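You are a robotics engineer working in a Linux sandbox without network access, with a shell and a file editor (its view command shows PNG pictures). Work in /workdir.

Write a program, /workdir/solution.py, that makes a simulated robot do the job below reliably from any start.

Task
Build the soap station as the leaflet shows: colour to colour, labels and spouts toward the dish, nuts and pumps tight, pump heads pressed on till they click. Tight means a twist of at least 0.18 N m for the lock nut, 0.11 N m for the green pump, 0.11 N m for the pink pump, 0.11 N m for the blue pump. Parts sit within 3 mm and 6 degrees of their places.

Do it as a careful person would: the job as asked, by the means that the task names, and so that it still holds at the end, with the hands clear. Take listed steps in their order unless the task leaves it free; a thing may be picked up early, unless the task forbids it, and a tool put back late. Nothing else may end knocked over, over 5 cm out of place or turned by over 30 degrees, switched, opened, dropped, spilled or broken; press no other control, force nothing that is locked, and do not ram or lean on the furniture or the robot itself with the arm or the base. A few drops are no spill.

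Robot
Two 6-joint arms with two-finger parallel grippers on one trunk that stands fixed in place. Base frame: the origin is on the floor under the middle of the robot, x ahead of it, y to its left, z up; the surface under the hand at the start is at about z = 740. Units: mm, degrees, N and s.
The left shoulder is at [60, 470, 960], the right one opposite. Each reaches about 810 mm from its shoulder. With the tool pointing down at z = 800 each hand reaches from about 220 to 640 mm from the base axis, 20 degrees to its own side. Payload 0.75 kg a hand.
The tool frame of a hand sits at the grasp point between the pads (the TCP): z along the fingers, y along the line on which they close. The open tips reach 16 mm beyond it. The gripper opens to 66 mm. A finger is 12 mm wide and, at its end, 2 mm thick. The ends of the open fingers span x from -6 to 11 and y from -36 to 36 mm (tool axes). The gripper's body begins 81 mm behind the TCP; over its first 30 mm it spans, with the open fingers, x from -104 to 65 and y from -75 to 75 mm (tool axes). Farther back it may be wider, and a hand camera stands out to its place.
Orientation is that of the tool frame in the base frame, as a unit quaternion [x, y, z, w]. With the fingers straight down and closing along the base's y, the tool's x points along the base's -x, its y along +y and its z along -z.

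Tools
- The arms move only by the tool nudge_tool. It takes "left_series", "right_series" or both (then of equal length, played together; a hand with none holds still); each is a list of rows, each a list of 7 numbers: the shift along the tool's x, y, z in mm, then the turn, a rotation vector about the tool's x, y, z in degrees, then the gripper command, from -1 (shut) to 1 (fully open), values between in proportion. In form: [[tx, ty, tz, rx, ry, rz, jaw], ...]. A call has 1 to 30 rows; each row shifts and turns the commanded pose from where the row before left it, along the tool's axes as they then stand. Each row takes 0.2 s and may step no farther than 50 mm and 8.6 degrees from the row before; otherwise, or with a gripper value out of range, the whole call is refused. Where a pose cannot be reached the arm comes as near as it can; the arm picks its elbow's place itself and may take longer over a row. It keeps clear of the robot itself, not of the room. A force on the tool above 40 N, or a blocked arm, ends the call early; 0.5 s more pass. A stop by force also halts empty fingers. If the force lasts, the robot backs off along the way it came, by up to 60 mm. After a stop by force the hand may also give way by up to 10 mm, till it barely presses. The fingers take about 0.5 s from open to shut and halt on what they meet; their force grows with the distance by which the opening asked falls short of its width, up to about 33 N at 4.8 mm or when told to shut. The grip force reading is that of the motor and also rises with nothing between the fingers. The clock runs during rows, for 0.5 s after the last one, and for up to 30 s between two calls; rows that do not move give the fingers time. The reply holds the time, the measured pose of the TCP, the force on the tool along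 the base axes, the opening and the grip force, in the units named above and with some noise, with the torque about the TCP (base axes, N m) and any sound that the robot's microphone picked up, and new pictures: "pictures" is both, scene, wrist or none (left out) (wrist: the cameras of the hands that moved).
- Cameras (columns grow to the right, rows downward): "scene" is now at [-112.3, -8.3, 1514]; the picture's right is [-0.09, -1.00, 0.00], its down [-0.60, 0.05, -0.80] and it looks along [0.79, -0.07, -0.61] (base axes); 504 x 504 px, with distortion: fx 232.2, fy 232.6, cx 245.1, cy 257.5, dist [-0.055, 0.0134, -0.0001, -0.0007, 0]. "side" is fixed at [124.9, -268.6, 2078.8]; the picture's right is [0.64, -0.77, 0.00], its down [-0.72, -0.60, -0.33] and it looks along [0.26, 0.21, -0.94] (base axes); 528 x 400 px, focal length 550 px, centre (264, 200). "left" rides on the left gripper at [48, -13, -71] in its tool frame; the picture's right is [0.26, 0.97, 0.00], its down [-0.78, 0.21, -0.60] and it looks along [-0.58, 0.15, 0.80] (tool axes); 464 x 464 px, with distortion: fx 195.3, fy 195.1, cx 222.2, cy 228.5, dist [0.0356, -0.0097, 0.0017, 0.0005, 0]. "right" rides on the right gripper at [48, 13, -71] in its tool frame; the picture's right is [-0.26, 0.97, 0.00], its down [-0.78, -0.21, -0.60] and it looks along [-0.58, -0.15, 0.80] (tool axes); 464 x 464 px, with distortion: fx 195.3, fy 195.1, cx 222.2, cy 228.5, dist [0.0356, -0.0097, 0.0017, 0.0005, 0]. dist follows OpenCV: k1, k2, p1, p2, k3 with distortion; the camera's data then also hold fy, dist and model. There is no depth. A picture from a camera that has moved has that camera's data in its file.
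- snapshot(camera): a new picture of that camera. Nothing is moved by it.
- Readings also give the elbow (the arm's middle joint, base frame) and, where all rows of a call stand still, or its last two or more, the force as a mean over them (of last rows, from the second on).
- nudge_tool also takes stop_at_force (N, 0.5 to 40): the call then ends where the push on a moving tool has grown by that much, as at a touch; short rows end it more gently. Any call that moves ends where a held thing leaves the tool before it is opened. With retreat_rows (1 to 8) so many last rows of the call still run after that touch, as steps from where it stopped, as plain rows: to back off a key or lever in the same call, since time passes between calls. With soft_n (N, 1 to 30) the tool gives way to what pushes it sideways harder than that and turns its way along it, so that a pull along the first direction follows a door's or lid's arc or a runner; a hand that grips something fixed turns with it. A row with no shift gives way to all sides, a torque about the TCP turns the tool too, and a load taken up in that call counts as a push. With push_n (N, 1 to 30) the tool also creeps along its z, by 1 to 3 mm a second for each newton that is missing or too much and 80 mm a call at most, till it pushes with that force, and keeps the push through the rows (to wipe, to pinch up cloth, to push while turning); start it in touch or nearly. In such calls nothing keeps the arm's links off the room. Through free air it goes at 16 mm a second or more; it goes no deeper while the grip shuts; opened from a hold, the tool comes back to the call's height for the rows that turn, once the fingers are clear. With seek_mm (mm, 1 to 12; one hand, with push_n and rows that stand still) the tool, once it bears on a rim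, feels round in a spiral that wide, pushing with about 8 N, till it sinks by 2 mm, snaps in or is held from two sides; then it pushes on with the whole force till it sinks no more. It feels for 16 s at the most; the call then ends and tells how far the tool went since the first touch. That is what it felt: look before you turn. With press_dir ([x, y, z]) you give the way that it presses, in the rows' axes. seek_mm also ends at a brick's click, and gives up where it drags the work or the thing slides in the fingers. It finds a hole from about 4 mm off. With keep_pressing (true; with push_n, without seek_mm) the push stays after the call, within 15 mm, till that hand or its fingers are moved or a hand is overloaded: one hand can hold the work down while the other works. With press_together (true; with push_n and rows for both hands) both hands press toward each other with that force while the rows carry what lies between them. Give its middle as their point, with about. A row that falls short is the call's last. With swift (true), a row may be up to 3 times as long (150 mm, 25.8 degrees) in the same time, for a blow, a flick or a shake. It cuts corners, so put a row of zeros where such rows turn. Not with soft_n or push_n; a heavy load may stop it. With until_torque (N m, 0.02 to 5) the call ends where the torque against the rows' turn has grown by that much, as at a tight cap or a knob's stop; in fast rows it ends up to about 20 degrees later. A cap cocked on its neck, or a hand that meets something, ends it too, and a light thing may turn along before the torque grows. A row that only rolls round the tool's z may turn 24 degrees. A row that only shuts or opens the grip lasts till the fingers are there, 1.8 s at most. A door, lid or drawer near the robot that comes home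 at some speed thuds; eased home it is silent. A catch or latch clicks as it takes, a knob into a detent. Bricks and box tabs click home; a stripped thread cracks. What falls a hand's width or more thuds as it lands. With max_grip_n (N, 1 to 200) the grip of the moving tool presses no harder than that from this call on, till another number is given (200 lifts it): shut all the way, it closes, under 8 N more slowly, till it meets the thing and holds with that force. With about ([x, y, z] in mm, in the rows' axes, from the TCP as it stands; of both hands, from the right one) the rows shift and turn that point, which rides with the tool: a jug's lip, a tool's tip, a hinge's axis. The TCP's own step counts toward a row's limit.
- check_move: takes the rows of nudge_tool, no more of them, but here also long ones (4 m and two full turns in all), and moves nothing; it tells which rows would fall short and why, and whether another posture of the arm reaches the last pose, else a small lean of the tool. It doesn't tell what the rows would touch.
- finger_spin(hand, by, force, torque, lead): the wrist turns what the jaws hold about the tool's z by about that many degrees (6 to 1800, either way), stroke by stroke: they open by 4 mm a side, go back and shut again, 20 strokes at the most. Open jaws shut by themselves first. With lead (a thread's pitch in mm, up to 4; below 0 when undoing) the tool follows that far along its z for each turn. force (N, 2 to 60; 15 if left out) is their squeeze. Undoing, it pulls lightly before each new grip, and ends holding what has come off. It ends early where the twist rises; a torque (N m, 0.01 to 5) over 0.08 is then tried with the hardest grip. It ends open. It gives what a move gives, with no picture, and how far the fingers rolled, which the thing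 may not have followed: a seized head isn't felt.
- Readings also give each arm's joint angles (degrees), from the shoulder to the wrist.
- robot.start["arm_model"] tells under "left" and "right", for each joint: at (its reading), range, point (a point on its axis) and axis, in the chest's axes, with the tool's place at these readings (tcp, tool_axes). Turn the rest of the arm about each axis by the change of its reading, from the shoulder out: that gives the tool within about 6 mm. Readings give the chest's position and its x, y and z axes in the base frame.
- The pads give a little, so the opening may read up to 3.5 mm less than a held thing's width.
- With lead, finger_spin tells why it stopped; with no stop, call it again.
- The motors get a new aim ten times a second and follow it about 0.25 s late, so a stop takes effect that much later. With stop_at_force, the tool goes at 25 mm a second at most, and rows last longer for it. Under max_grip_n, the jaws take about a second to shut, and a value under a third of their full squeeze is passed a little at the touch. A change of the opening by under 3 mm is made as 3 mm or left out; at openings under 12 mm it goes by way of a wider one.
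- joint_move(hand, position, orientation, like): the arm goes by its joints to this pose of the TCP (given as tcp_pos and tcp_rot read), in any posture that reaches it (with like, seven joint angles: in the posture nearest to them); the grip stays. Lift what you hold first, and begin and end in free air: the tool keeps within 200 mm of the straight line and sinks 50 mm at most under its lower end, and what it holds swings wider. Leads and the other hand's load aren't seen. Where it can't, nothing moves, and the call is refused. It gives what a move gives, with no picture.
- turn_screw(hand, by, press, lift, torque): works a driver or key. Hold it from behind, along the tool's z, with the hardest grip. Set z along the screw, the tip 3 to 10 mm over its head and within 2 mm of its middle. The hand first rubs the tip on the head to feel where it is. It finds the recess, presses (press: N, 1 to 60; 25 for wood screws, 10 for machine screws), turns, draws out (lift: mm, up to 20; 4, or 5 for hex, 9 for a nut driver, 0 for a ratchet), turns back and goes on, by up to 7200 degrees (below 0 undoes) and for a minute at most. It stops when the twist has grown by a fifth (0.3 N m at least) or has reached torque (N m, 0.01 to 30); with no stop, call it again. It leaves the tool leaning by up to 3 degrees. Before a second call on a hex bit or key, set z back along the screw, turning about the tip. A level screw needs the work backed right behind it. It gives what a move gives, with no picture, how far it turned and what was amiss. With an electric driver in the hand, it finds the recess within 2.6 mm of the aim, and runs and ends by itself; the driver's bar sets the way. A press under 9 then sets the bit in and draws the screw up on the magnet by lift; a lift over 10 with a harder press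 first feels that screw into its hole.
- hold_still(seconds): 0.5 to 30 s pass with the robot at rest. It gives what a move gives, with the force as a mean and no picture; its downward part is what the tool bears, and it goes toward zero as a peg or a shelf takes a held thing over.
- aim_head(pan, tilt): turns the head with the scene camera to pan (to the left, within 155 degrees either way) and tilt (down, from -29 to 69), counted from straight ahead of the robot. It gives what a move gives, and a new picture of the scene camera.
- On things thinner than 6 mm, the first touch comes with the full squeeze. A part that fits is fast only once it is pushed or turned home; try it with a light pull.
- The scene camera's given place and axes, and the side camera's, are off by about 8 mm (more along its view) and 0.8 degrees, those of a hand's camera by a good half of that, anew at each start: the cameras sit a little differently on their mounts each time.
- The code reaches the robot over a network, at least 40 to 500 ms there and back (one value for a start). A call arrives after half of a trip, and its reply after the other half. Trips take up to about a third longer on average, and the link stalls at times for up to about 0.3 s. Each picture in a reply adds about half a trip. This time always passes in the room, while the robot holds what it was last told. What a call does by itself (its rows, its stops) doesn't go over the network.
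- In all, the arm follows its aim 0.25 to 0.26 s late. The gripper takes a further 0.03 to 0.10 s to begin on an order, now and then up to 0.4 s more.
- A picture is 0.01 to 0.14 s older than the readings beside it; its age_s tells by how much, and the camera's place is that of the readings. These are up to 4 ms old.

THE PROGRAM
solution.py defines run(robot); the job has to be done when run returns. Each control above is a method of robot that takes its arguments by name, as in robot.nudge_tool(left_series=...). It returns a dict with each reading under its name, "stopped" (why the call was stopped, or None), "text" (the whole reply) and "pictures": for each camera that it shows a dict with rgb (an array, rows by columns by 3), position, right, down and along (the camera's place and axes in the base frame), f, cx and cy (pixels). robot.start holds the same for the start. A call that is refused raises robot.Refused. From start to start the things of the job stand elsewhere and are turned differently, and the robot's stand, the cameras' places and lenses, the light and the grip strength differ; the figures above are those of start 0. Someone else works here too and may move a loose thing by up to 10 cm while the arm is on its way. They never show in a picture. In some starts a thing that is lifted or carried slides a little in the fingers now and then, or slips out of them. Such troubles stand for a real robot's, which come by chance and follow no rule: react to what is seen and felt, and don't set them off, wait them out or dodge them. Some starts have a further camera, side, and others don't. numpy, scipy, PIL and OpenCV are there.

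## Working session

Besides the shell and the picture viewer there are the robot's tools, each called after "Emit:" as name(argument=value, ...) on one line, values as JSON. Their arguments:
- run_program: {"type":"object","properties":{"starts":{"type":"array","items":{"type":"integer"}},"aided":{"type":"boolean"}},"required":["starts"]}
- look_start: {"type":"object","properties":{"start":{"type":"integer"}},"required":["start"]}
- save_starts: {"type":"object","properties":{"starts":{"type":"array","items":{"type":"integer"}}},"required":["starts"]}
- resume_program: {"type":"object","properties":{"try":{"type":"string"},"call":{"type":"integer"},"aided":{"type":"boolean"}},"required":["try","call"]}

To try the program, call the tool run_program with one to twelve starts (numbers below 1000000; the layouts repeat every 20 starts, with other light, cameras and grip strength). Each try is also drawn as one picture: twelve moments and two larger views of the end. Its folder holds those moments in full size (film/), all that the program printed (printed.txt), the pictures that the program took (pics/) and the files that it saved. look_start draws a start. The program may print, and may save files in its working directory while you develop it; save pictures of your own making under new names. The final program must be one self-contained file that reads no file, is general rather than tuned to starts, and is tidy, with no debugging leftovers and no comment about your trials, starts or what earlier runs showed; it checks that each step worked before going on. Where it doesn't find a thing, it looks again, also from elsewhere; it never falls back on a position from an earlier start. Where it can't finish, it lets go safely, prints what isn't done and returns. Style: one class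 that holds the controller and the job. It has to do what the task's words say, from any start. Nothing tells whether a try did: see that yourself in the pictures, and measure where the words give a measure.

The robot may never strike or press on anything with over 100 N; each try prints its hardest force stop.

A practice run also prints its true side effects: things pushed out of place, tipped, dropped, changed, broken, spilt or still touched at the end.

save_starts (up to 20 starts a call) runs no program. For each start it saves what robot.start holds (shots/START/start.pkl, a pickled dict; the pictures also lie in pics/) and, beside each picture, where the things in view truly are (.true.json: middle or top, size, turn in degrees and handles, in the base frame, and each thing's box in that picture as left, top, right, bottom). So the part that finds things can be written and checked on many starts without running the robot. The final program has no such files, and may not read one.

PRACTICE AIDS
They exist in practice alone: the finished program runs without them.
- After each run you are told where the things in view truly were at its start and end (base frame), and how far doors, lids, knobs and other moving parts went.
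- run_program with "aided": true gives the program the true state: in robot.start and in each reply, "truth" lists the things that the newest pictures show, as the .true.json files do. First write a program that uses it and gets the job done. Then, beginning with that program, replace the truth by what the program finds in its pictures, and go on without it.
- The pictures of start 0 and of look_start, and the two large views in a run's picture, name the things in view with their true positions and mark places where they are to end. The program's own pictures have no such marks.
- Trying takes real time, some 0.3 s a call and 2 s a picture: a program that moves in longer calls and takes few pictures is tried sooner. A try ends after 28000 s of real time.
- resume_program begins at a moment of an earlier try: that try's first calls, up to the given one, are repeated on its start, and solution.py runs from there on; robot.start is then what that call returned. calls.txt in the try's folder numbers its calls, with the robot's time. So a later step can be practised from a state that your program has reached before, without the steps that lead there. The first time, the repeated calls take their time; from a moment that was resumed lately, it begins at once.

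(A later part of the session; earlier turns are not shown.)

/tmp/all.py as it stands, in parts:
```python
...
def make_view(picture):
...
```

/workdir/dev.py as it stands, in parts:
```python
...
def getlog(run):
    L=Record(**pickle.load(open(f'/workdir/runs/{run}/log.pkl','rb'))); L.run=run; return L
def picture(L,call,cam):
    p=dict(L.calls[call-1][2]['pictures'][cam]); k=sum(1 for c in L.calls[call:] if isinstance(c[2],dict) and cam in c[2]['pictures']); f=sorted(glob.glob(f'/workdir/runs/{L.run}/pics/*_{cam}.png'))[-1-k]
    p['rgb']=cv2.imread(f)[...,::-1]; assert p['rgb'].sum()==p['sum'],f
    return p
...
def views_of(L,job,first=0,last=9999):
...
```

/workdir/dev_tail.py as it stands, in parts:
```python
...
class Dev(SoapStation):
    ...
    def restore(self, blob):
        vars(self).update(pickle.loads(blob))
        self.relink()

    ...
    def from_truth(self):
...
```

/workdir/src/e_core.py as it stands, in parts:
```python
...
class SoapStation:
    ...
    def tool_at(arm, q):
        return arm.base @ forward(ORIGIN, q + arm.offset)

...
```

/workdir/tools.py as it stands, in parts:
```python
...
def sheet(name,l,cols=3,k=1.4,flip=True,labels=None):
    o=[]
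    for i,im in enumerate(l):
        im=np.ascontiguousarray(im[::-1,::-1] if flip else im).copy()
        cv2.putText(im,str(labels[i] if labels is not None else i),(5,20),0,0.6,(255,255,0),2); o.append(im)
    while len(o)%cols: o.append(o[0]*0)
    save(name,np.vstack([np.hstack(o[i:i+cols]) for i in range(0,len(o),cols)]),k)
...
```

Emit:
run_program(starts=[101,102,103,106,108,110,111,113,116,119], aided=true)

```text
start 101: the program ran to its end; ended at 96 s after 27 calls; force stops 0; side effects: none; picture: runs/024_start101/film.png
truly, at the start (base frame, mm): soap station stand middle [408.0, 61.0, 800.0], turned -34.0 degrees; drip dish middle [376.0, -150.0, 752.0], turned 0.0 degrees; drip grid middle [376.0, -225.0, 754.0], turned 0.0 degrees; lock bar middle [426.0, -297.0, 760.0], turned 0.0 degrees; green pump bottle middle [462.0, 251.0, 800.0], turned -90.0 degrees; pink pump bottle middle [496.0, 390.0, 800.0], turned -95.0 degrees; blue pump bottle middle [462.0, 325.0, 800.0], turned -90.0 degrees; lock nut middle [496.0, -155.0, 753.0], turned -90.0 degrees; lock nut middle [496.0, -223.0, 753.0], turned -90.0 degrees; green pump middle [390.0, 325.0, 802.0], turned -90.0 degrees; green pump head middle [317.0, 250.0, 753.0], turned -25.0 degrees; pink pump middle [390.0, 251.0, 802.0], turned -90.0 degrees; pink pump head middle [317.0, 324.0, 753.0], turned -25.0 degrees; blue pump middle [422.0, 433.0, 761.0], turned 75.0 degrees; blue pump head middle [317.0, 398.0, 753.0], turned -25.0 degrees; pump bottle tray middle [426.0, 325.0, 779.0], turned -90.0 degrees
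truly, at the end (base frame, mm): soap station stand middle [408.0, 61.0, 800.0], turned -34.0 degrees; drip dish middle [376.0, -150.0, 752.0], turned 0.0 degrees; drip grid middle [376.0, -225.0, 754.0], turned 0.0 degrees; lock bar middle [426.0, -297.0, 760.0], turned 0.0 degrees; green pump bottle middle [462.0, 251.0, 800.0], turned -90.0 degrees; pink pump bottle middle [496.0, 390.0, 800.0], turned -95.0 degrees; blue pump bottle middle [462.0, 325.0, 800.0], turned -90.0 degrees; lock nut middle [496.0, -155.0, 753.0], turned -90.0 degrees; lock nut middle [496.0, -223.0, 753.0], turned -90.0 degrees; green pump middle [390.0, 325.0, 802.0], turned -90.0 degrees; green pump head middle [317.0, 250.0, 753.0], turned -25.0 degrees; pink pump middle [390.0, 251.0, 802.0], turned -90.0 degrees; pink pump head middle [317.0, 324.0, 753.0], turned -25.0 degrees; blue pump middle [422.0, 433.0, 761.0], turned 75.0 degrees; blue pump head middle [317.0, 398.0, 753.0], turned -25.0 degrees; pump bottle tray middle [426.0, 325.0, 779.0], turned -90.0 degrees

start 102: the program ran to its end; ended at 87 s after 27 calls; force stops 0; side effects: none; picture: runs/024_start102/film.png
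truly, at the start (base frame, mm): soap station stand middle [485.0, 81.0, 800.0], turned 13.0 degrees; drip dish middle [423.0, -100.0, 752.0], turned 0.0 degrees; drip grid middle [423.0, -175.0, 754.0], turned 0.0 degrees; lock bar middle [473.0, -246.0, 760.0], turned 0.0 degrees; green pump bottle middle [512.0, 301.0, 800.0], turned -90.0 degrees; pink pump bottle middle [554.0, 454.0, 800.0], turned 177.0 degrees; blue pump bottle middle [512.0, 375.0, 800.0], turned -90.0 degrees; lock nut middle [543.0, -104.0, 753.0], turned -90.0 degrees; lock nut middle [529.0, -171.0, 753.0], turned 36.0 degrees; green pump middle [440.0, 375.0, 802.0], turned -90.0 degrees; green pump head middle [367.0, 300.0, 753.0], turned -25.0 degrees; pink pump middle [440.0, 301.0, 802.0], turned -90.0 degrees; pink pump head middle [367.0, 374.0, 753.0], turned -25.0 degrees; blue pump middle [568.0, 382.0, 759.0], turned 73.0 degrees; blue pump head middle [367.0, 448.0, 753.0], turned -25.0 degrees; pump bottle tray middle [476.0, 375.0, 779.0], turned -90.0 degrees
truly, at the end (base frame, mm): soap station stand middle [485.0, 81.0, 800.0], turned 13.0 degrees; drip dish middle [423.0, -100.0, 752.0], turned 0.0 degrees; drip grid middle [423.0, -175.0, 754.0], turned 0.0 degrees; lock bar middle [473.0, -246.0, 760.0], turned 0.0 degrees; green pump bottle middle [512.0, 301.0, 800.0], turned -90.0 degrees; pink pump bottle middle [554.0, 454.0, 800.0], turned 177.0 degrees; blue pump bottle middle [512.0, 375.0, 800.0], turned -90.0 degrees; lock nut middle [543.0, -104.0, 753.0], turned -90.0 degrees; lock nut middle [529.0, -171.0, 753.0], turned 36.0 degrees; green pump middle [440.0, 375.0, 802.0], turned -90.0 degrees; green pump head middle [367.0, 300.0, 753.0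], turned -25.0 degrees; pink pump middle [440.0, 301.0, 802.0], turned -90.0 degrees; pink pump head middle [367.0, 374.0, 753.0], turned -25.0 degrees; blue pump middle [568.0, 382.0, 759.0], turned 73.0 degrees; blue pump head middle [367.0, 448.0, 753.0], turned -25.0 degrees; pump bottle tray middle [476.0, 375.0, 779.0], turned -90.0 degrees

start 103: the program ran to its end; ended at 92 s after 27 calls; force stops 0; side effects: none; picture: runs/024_start103/film.png
truly, at the start (base frame, mm): soap station stand middle [581.0, 72.0, 800.0], turned -2.0 degrees; drip dish middle [526.0, -150.0, 752.0], turned 0.0 degrees; drip grid middle [526.0, -225.0, 754.0], turned 0.0 degrees; lock bar middle [576.0, -297.0, 760.0], turned 0.0 degrees; green pump bottle middle [612.0, 251.0, 800.0], turned -90.0 degrees; pink pump bottle middle [633.0, 401.0, 800.0], turned -176.0 degrees; blue pump bottle middle [612.0, 325.0, 800.0], turned -90.0 degrees; lock nut middle [646.0, -155.0, 753.0], turned -90.0 degrees; lock nut middle [652.0, -205.0, 753.0], turned -132.0 degrees; green pump middle [540.0, 325.0, 802.0], turned -90.0 degrees; green pump head middle [467.0, 250.0, 753.0], turned -25.0 degrees; pink pump middle [540.0, 251.0, 802.0], turned -90.0 degrees; pink pump head middle [467.0, 324.0, 753.0], turned -25.0 degrees; blue pump middle [540.0, 399.0, 802.0], turned -90.0 degrees; blue pump head middle [467.0, 398.0, 753.0], turned -25.0 degrees; soap stand tray middle [576.0, -225.0, 748.0], turned -90.0 degrees
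truly, at the end (base frame, mm): soap station stand middle [581.0, 72.0, 800.0], turned -2.0 degrees; drip dish middle [526.0, -150.0, 752.0], turned 0.0 degrees; drip grid middle [526.0, -225.0, 754.0], turned 0.0 degrees; lock bar middle [576.0, -297.0, 760.0], turned 0.0 degrees; green pump bottle middle [612.0, 251.0, 800.0], turned -90.0 degrees; pink pump bottle middle [633.0, 401.0, 800.0], turned -176.0 degrees; blue pump bottle middle [612.0, 325.0, 800.0], turned -90.0 degrees; lock nut middle [646.0, -155.0, 753.0], turned -90.0 degrees; lock nut middle [652.0, -205.0, 753.0], turned -132.0 degrees; green pump middle [540.0, 325.0, 802.0], turned -90.0 degrees; green pump head middle [467.0, 250.0, 753.0], turned -25.0 degrees; pink pump middle [540.0, 251.0, 802.0], turned -90.0 degrees; pink pump head middle [467.0, 324.0, 753.0], turned -25.0 degrees; blue pump middle [540.0, 399.0, 802.0], turned -90.0 degrees; blue pump head middle [467.0, 398.0, 753.0], turned -25.0 degrees; pump bottle tray middle [576.0, 325.0, 779.0], turned -90.0 degrees

start 106: the program ran to its end; ended at 95 s after 27 calls; force stops 0; side effects: none; picture: runs/024_start106/film.png
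truly, at the start (base frame, mm): soap station stand middle [475.0, 128.0, 800.0], turned 87.0 degrees; drip dish middle [426.0, -50.0, 752.0], turned 0.0 degrees; drip grid middle [426.0, -125.0, 754.0], turned 0.0 degrees; lock bar middle [476.0, -197.0, 760.0], turned 0.0 degrees; green pump bottle middle [512.0, 351.0, 800.0], turned -90.0 degrees; pink pump bottle middle [512.0, 499.0, 800.0], turned -90.0 degrees; blue pump bottle middle [512.0, 425.0, 800.0], turned -90.0 degrees; lock nut middle [546.0, -55.0, 753.0], turned -90.0 degrees; lock nut middle [527.0, -105.0, 753.0], turned -172.0 degrees; green pump middle [440.0, 425.0, 802.0], turned -90.0 degrees; green pump head middle [367.0, 350.0, 753.0], turned -25.0 degrees; pink pump middle [440.0, 351.0, 802.0], turned -90.0 degrees; pink pump head middle [367.0, 424.0, 753.0], turned -25.0 degrees; blue pump middle [569.0, 498.0, 759.0], turned 85.0 degrees; blue pump head middle [367.0, 498.0, 753.0], turned -25.0 degrees; pump bottle tray middle [476.0, 425.0, 779.0], turned -90.0 degrees
truly, at the end (base frame, mm): soap station stand middle [475.0, 128.0, 800.0], turned 87.0 degrees; drip dish middle [426.0, -50.0, 752.0], turned 0.0 degrees; drip grid middle [426.0, -125.0, 754.0], turned 0.0 degrees; lock bar middle [476.0, -197.0, 760.0], turned 0.0 degrees; green pump bottle middle [512.0, 351.0, 800.0], turned -90.0 degrees; pink pump bottle middle [512.0, 499.0, 800.0], turned -90.0 degrees; blue pump bottle middle [512.0, 425.0, 800.0], turned -90.0 degrees; lock nut middle [546.0, -55.0, 753.0], turned -90.0 degrees; lock nut middle [527.0, -105.0, 753.0], turned -172.0 degrees; green pump middle [440.0, 425.0, 802.0], turned -90.0 degrees; green pump head middle [367.0, 350.0, 753.0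], turned -25.0 degrees; pink pump middle [440.0, 351.0, 802.0], turned -90.0 degrees; pink pump head middle [367.0, 424.0, 753.0], turned -25.0 degrees; blue pump middle [569.0, 498.0, 759.0], turned 85.0 degrees; blue pump head middle [367.0, 498.0, 753.0], turned -25.0 degrees; pump bottle tray middle [476.0, 425.0, 779.0], turned -90.0 degrees

start 108: the program ran to its end; ended at 89 s after 27 calls; force stops 0; side effects: none; picture: runs/024_start108/film.png
truly, at the start (base frame, mm): soap station stand middle [602.0, 104.0, 800.0], turned 124.0 degrees; drip dish middle [526.0, -100.0, 752.0], turned 0.0 degrees; drip grid middle [526.0, -175.0, 754.0], turned 0.0 degrees; lock bar middle [576.0, -247.0, 760.0], turned 0.0 degrees; green pump bottle middle [612.0, 301.0, 800.0], turned -90.0 degrees; pink pump bottle middle [612.0, 449.0, 800.0], turned -90.0 degrees; blue pump bottle middle [628.0, 367.0, 800.0], turned -157.0 degrees; lock nut middle [668.0, -108.0, 753.0], turned -26.0 degrees; lock nut middle [655.0, -189.0, 753.0], turned -76.0 degrees; green pump middle [540.0, 375.0, 802.0], turned -90.0 degrees; green pump head middle [467.0, 300.0, 753.0], turned -25.0 degrees; pink pump middle [540.0, 301.0, 802.0], turned -90.0 degrees; pink pump head middle [467.0, 374.0, 753.0], turned -25.0 degrees; blue pump middle [540.0, 449.0, 802.0], turned -90.0 degrees; blue pump head middle [467.0, 448.0, 753.0], turned -25.0 degrees; pump bottle tray middle [576.0, 375.0, 779.0], turned -90.0 degrees
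truly, at the end (base frame, mm): soap station stand middle [602.0, 104.0, 800.0], turned 124.0 degrees; drip dish middle [526.0, -100.0, 752.0], turned 0.0 degrees; drip grid middle [526.0, -175.0, 754.0], turned 0.0 degrees; lock bar middle [576.0, -247.0, 760.0], turned 0.0 degrees; green pump bottle middle [612.0, 301.0, 800.0], turned -90.0 degrees; pink pump bottle middle [612.0, 449.0, 800.0], turned -90.0 degrees; blue pump bottle middle [628.0, 367.0, 800.0], turned -157.0 degrees; lock nut middle [668.0, -108.0, 753.0], turned -26.0 degrees; lock nut middle [655.0, -189.0, 753.0], turned -76.0 degrees; green pump middle [540.0, 375.0, 802.0], turned -90.0 degrees; green pump head middle [467.0, 300.0, 753.0], turned -25.0 degrees; pink pump middle [540.0, 301.0, 802.0], turned -90.0 degrees; pink pump head middle [467.0, 374.0, 753.0], turned -25.0 degrees; blue pump middle [540.0, 449.0, 802.0], turned -90.0 degrees; blue pump head middle [467.0, 448.0, 753.0], turned -25.0 degrees; pump bottle tray middle [576.0, 375.0, 779.0], turned -90.0 degrees

start 110: the program ran to its end; ended at 96 s after 27 calls; force stops 0; side effects: none; picture: runs/024_start110/film.png
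truly, at the start (base frame, mm): soap station stand middle [353.0, 145.0, 800.0], turned -99.0 degrees; drip dish middle [326.0, -50.0, 752.0], turned 0.0 degrees; drip grid middle [326.0, -125.0, 754.0], turned 0.0 degrees; lock bar middle [376.0, -197.0, 760.0], turned 0.0 degrees; green pump bottle middle [412.0, 351.0, 800.0], turned -90.0 degrees; pink pump bottle middle [425.0, 509.0, 800.0], turned 85.0 degrees; blue pump bottle middle [412.0, 425.0, 800.0], turned -90.0 degrees; lock nut middle [446.0, -55.0, 753.0], turned -90.0 degrees; lock nut middle [446.0, -123.0, 753.0], turned -90.0 degrees; green pump middle [340.0, 425.0, 802.0], turned -90.0 degrees; green pump head middle [267.0, 350.0, 753.0], turned -25.0 degrees; pink pump middle [340.0, 351.0, 802.0], turned -90.0 degrees; pink pump head middle [267.0, 424.0, 753.0], turned -25.0 degrees; blue pump middle [340.0, 499.0, 802.0], turned -90.0 degrees; blue pump head middle [267.0, 498.0, 753.0], turned -25.0 degrees; pump bottle tray middle [376.0, 425.0, 779.0], turned -90.0 degrees
truly, at the end (base frame, mm): soap station stand middle [353.0, 145.0, 800.0], turned -99.0 degrees; drip dish middle [326.0, -50.0, 752.0], turned 0.0 degrees; drip grid middle [326.0, -125.0, 754.0], turned 0.0 degrees; lock bar middle [376.0, -197.0, 760.0], turned 0.0 degrees; green pump bottle middle [412.0, 351.0, 800.0], turned -90.0 degrees; pink pump bottle middle [425.0, 509.0, 800.0], turned 85.0 degrees; blue pump bottle middle [412.0, 425.0, 800.0], turned -90.0 degrees; lock nut middle [446.0, -55.0, 753.0], turned -90.0 degrees; lock nut middle [446.0, -123.0, 753.0], turned -90.0 degrees; green pump middle [340.0, 425.0, 802.0], turned -90.0 degrees; green pump head middle [267.0, 350.0, 753.0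], turned -25.0 degrees; pink pump middle [340.0, 351.0, 802.0], turned -90.0 degrees; pink pump head middle [267.0, 424.0, 753.0], turned -25.0 degrees; blue pump middle [340.0, 499.0, 802.0], turned -90.0 degrees; blue pump head middle [267.0, 498.0, 753.0], turned -25.0 degrees; pump bottle tray middle [376.0, 425.0, 779.0], turned -90.0 degrees

start 111: the program ran to its end; ended at 92 s after 27 calls; force stops 0; side effects: none; picture: runs/024_start111/film.png
truly, at the start (base frame, mm): soap station stand middle [572.0, 84.0, 800.0], turned -89.0 degrees; drip dish middle [526.0, -100.0, 752.0], turned 0.0 degrees; drip grid middle [539.0, -171.0, 754.0], turned -4.0 degrees; lock bar middle [576.0, -247.0, 760.0], turned 0.0 degrees; green pump bottle middle [612.0, 301.0, 800.0], turned -90.0 degrees; pink pump bottle middle [612.0, 449.0, 800.0], turned -90.0 degrees; blue pump bottle middle [639.0, 372.0, 800.0], turned 116.0 degrees; lock nut middle [646.0, -105.0, 753.0], turned -90.0 degrees; lock nut middle [646.0, -173.0, 753.0], turned -90.0 degrees; green pump middle [566.0, 358.0, 759.0], turned -124.0 degrees; green pump head middle [467.0, 300.0, 753.0], turned -25.0 degrees; pink pump middle [540.0, 301.0, 802.0], turned -90.0 degrees; pink pump head middle [467.0, 374.0, 753.0], turned -25.0 degrees; blue pump middle [540.0, 449.0, 802.0], turned -90.0 degrees; blue pump head middle [467.0, 448.0, 753.0], turned -25.0 degrees; pump bottle tray middle [576.0, 375.0, 779.0], turned -90.0 degrees
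truly, at the end (base frame, mm): soap station stand middle [572.0, 84.0, 800.0], turned -89.0 degrees; drip dish middle [526.0, -100.0, 752.0], turned 0.0 degrees; drip grid middle [539.0, -171.0, 754.0], turned -4.0 degrees; lock bar middle [576.0, -247.0, 760.0], turned 0.0 degrees; green pump bottle middle [612.0, 301.0, 800.0], turned -90.0 degrees; pink pump bottle middle [612.0, 449.0, 800.0], turned -90.0 degrees; blue pump bottle middle [639.0, 372.0, 800.0], turned 116.0 degrees; lock nut middle [646.0, -105.0, 753.0], turned -90.0 degrees; lock nut middle [646.0, -173.0, 753.0], turned -90.0 degrees; green pump middle [566.0, 358.0, 759.0], turned -124.0 degrees; green pump head middle [467.0, 300.0, 753.0], turned -25.0 degrees; pink pump middle [540.0, 301.0, 802.0], turned -90.0 degrees; pink pump head middle [467.0, 374.0, 753.0], turned -25.0 degrees; blue pump middle [540.0, 449.0, 802.0], turned -90.0 degrees; blue pump head middle [467.0, 448.0, 753.0], turned -25.0 degrees; pump bottle tray middle [576.0, 375.0, 779.0], turned -90.0 degrees

start 113: the program ran to its end; ended at 104 s after 27 calls; force stops 0; side effects: none; picture: runs/024_start113/film.png
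truly, at the start (base frame, mm): soap station stand middle [452.0, -51.0, 800.0], turned 104.0 degrees; drip dish middle [376.0, -250.0, 752.0], turned 0.0 degrees; drip grid middle [376.0, -325.0, 754.0], turned 0.0 degrees; lock bar middle [426.0, -397.0, 760.0], turned 0.0 degrees; green pump bottle middle [462.0, 151.0, 800.0], turned -90.0 degrees; pink pump bottle middle [502.0, 298.0, 800.0], turned 58.0 degrees; blue pump bottle middle [504.0, 225.0, 800.0], turned -93.0 degrees; lock nut middle [496.0, -255.0, 753.0], turned -90.0 degrees; lock nut middle [485.0, -312.0, 753.0], turned -56.0 degrees; green pump middle [390.0, 225.0, 802.0], turned -90.0 degrees; green pump head middle [317.0, 150.0, 753.0], turned -25.0 degrees; pink pump middle [390.0, 151.0, 802.0], turned -90.0 degrees; pink pump head middle [317.0, 224.0, 753.0], turned -25.0 degrees; blue pump middle [390.0, 299.0, 802.0], turned -90.0 degrees; blue pump head middle [317.0, 298.0, 753.0], turned -25.0 degrees; pump bottle tray middle [426.0, 225.0, 779.0], turned -90.0 degrees
truly, at the end (base frame, mm): soap station stand middle [452.0, -51.0, 800.0], turned 104.0 degrees; drip dish middle [376.0, -250.0, 752.0], turned 0.0 degrees; drip grid middle [376.0, -325.0, 754.0], turned 0.0 degrees; lock bar middle [426.0, -397.0, 760.0], turned 0.0 degrees; green pump bottle middle [462.0, 151.0, 800.0], turned -90.0 degrees; pink pump bottle middle [502.0, 298.0, 800.0], turned 58.0 degrees; blue pump bottle middle [504.0, 225.0, 800.0], turned -93.0 degrees; lock nut middle [496.0, -255.0, 753.0], turned -90.0 degrees; lock nut middle [485.0, -312.0, 753.0], turned -56.0 degrees; green pump middle [390.0, 225.0, 802.0], turned -90.0 degrees; green pump head middle [317.0, 150.0, 753.0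], turned -25.0 degrees; pink pump middle [390.0, 151.0, 802.0], turned -90.0 degrees; pink pump head middle [317.0, 224.0, 753.0], turned -25.0 degrees; blue pump middle [390.0, 299.0, 802.0], turned -90.0 degrees; blue pump head middle [317.0, 298.0, 753.0], turned -25.0 degrees; soap stand tray middle [426.0, -325.0, 748.0], turned -90.0 degrees

start 116: the program ran to its end; ended at 97 s after 27 calls; force stops 0; side effects: none; picture: runs/024_start116/film.png
truly, at the start (base frame, mm): soap station stand middle [425.0, 106.0, 800.0], turned -17.0 degrees; drip dish middle [376.0, -50.0, 752.0], turned 0.0 degrees; drip grid middle [376.0, -125.0, 754.0], turned 0.0 degrees; lock bar middle [426.0, -197.0, 760.0], turned 0.0 degrees; green pump bottle middle [462.0, 351.0, 800.0], turned -90.0 degrees; pink pump bottle middle [480.0, 504.0, 800.0], turned 129.0 degrees; blue pump bottle middle [443.0, 417.0, 800.0], turned 176.0 degrees; lock nut middle [500.0, -40.0, 753.0], turned -154.0 degrees; lock nut middle [483.0, -142.0, 753.0], turned -36.0 degrees; green pump middle [390.0, 425.0, 802.0], turned -90.0 degrees; green pump head middle [317.0, 350.0, 753.0], turned -25.0 degrees; pink pump middle [390.0, 351.0, 802.0], turned -90.0 degrees; pink pump head middle [317.0, 424.0, 753.0], turned -25.0 degrees; blue pump middle [501.0, 429.0, 759.0], turned 70.0 degrees; blue pump head middle [317.0, 498.0, 753.0], turned -25.0 degrees; pump bottle tray middle [426.0, 425.0, 779.0], turned -90.0 degrees
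truly, at the end (base frame, mm): soap station stand middle [425.0, 106.0, 800.0], turned -17.0 degrees; drip dish middle [376.0, -50.0, 752.0], turned 0.0 degrees; drip grid middle [376.0, -125.0, 754.0], turned 0.0 degrees; lock bar middle [426.0, -197.0, 760.0], turned 0.0 degrees; green pump bottle middle [462.0, 351.0, 800.0], turned -90.0 degrees; pink pump bottle middle [480.0, 504.0, 800.0], turned 129.0 degrees; blue pump bottle middle [443.0, 417.0, 800.0], turned 176.0 degrees; lock nut middle [500.0, -40.0, 753.0], turned -154.0 degrees; lock nut middle [483.0, -142.0, 753.0], turned -36.0 degrees; green pump middle [390.0, 425.0, 802.0], turned -90.0 degrees; green pump head middle [317.0, 350.0, 753.0], turned -25.0 degrees; pink pump middle [390.0, 351.0, 802.0], turned -90.0 degrees; pink pump head middle [317.0, 424.0, 753.0], turned -25.0 degrees; blue pump middle [501.0, 429.0, 759.0], turned 70.0 degrees; blue pump head middle [317.0, 498.0, 753.0], turned -25.0 degrees; pump bottle tray middle [426.0, 425.0, 779.0], turned -90.0 degrees

start 119: the program ran to its end; ended at 99 s after 27 calls; force stops 0; side effects: none; picture: runs/024_start119/film.png
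truly, at the start (base frame, mm): soap station stand middle [445.0, 39.0, 800.0], turned -172.0 degrees; drip dish middle [389.0, -153.0, 752.0], turned -7.0 degrees; drip grid middle [380.0, -227.0, 754.0], turned -7.0 degrees; lock bar middle [420.0, -305.0, 760.0], turned -7.0 degrees; green pump bottle middle [462.0, 251.0, 800.0], turned -90.0 degrees; pink pump bottle middle [462.0, 399.0, 800.0], turned -90.0 degrees; blue pump bottle middle [479.0, 317.0, 800.0], turned 171.0 degrees; lock nut middle [508.0, -173.0, 753.0], turned -97.0 degrees; lock nut middle [485.0, -245.0, 753.0], turned -71.0 degrees; green pump middle [412.0, 323.0, 759.0], turned 132.0 degrees; green pump head middle [317.0, 250.0, 753.0], turned -25.0 degrees; pink pump middle [390.0, 251.0, 802.0], turned -90.0 degrees; pink pump head middle [317.0, 324.0, 753.0], turned -25.0 degrees; blue pump middle [390.0, 399.0, 802.0], turned -90.0 degrees; blue pump head middle [317.0, 398.0, 753.0], turned -25.0 degrees; pump bottle tray middle [426.0, 325.0, 779.0], turned -90.0 degrees
truly, at the end (base frame, mm): soap station stand middle [445.0, 39.0, 800.0], turned -172.0 degrees; drip dish middle [389.0, -153.0, 752.0], turned -7.0 degrees; drip grid middle [380.0, -227.0, 754.0], turned -7.0 degrees; lock bar middle [420.0, -305.0, 760.0], turned -7.0 degrees; green pump bottle middle [462.0, 251.0, 800.0], turned -90.0 degrees; pink pump bottle middle [462.0, 399.0, 800.0], turned -90.0 degrees; blue pump bottle middle [479.0, 317.0, 800.0], turned 171.0 degrees; lock nut middle [508.0, -173.0, 753.0], turned -97.0 degrees; lock nut middle [485.0, -245.0, 753.0], turned -71.0 degrees; green pump middle [412.0, 323.0, 759.0], turned 132.0 degrees; green pump head middle [317.0,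 250.0, 753.0], turned -25.0 degrees; pink pump middle [390.0, 251.0, 802.0], turned -90.0 degrees; pink pump head middle [317.0, 324.0, 753.0], turned -25.0 degrees; blue pump middle [390.0, 399.0, 802.0], turned -90.0 degrees; blue pump head middle [317.0, 398.0, 753.0], turned -25.0 degrees; pump bottle tray middle [426.0, 325.0, 779.0], turned -90.0 degrees
```

```bash
cd /workdir
cat > sv.py <<'E'
from dev import *
STARTS=[101,102,103,106,108,110,111,113,116,119]
def survey(n):
    L=getlog(f'024_start{n}'); job=Dev(Record(start=L.start)); job.from_truth(); true={k:t.pose for k,t in job.things.items()}
    job.restore(L.states[max(L.states)]); job.robot=None
    views=list(views_of(L,job))
    for v in views: v.pose=job.tool_at(v.arm,v.q)@v.arm.mount
    scene=make_view(picture(L,3,'scene'))
    return Record(job=job,views=views,scene=scene,true=true,L=L)
if __name__=='__main__':
    S=[survey(n) for n in (101,108,113,119)]
    sheet('a',[cv2.resize(s.scene.rgb[60:330,70:430].astype('uint8'),None,fx=2,fy=2,interpolation=cv2.INTER_CUBIC) for s in S],2,1)
    sheet('b',[v.rgb.astype('uint8') for s in (S[0],S[1],S[3]) for v in s.views[6:11]],5,.75)
E
python sv.py; grep -c BAD runs/024*/trace.txt; grep -h "BAD\|SLID" runs/024*/trace.txt | awk '{print $4,$5}' | sort | uniq -c
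```

```text
runs/024_start101/trace.txt:0
runs/024_start102/trace.txt:0
runs/024_start103/trace.txt:0
runs/024_start106/trace.txt:0
runs/024_start108/trace.txt:0
runs/024_start110/trace.txt:0
runs/024_start111/trace.txt:0
runs/024_start113/trace.txt:0
runs/024_start116/trace.txt:0
runs/024_start119/trace.txt:0
      6 left tray
     12 right tray
      1 stand SLID
```

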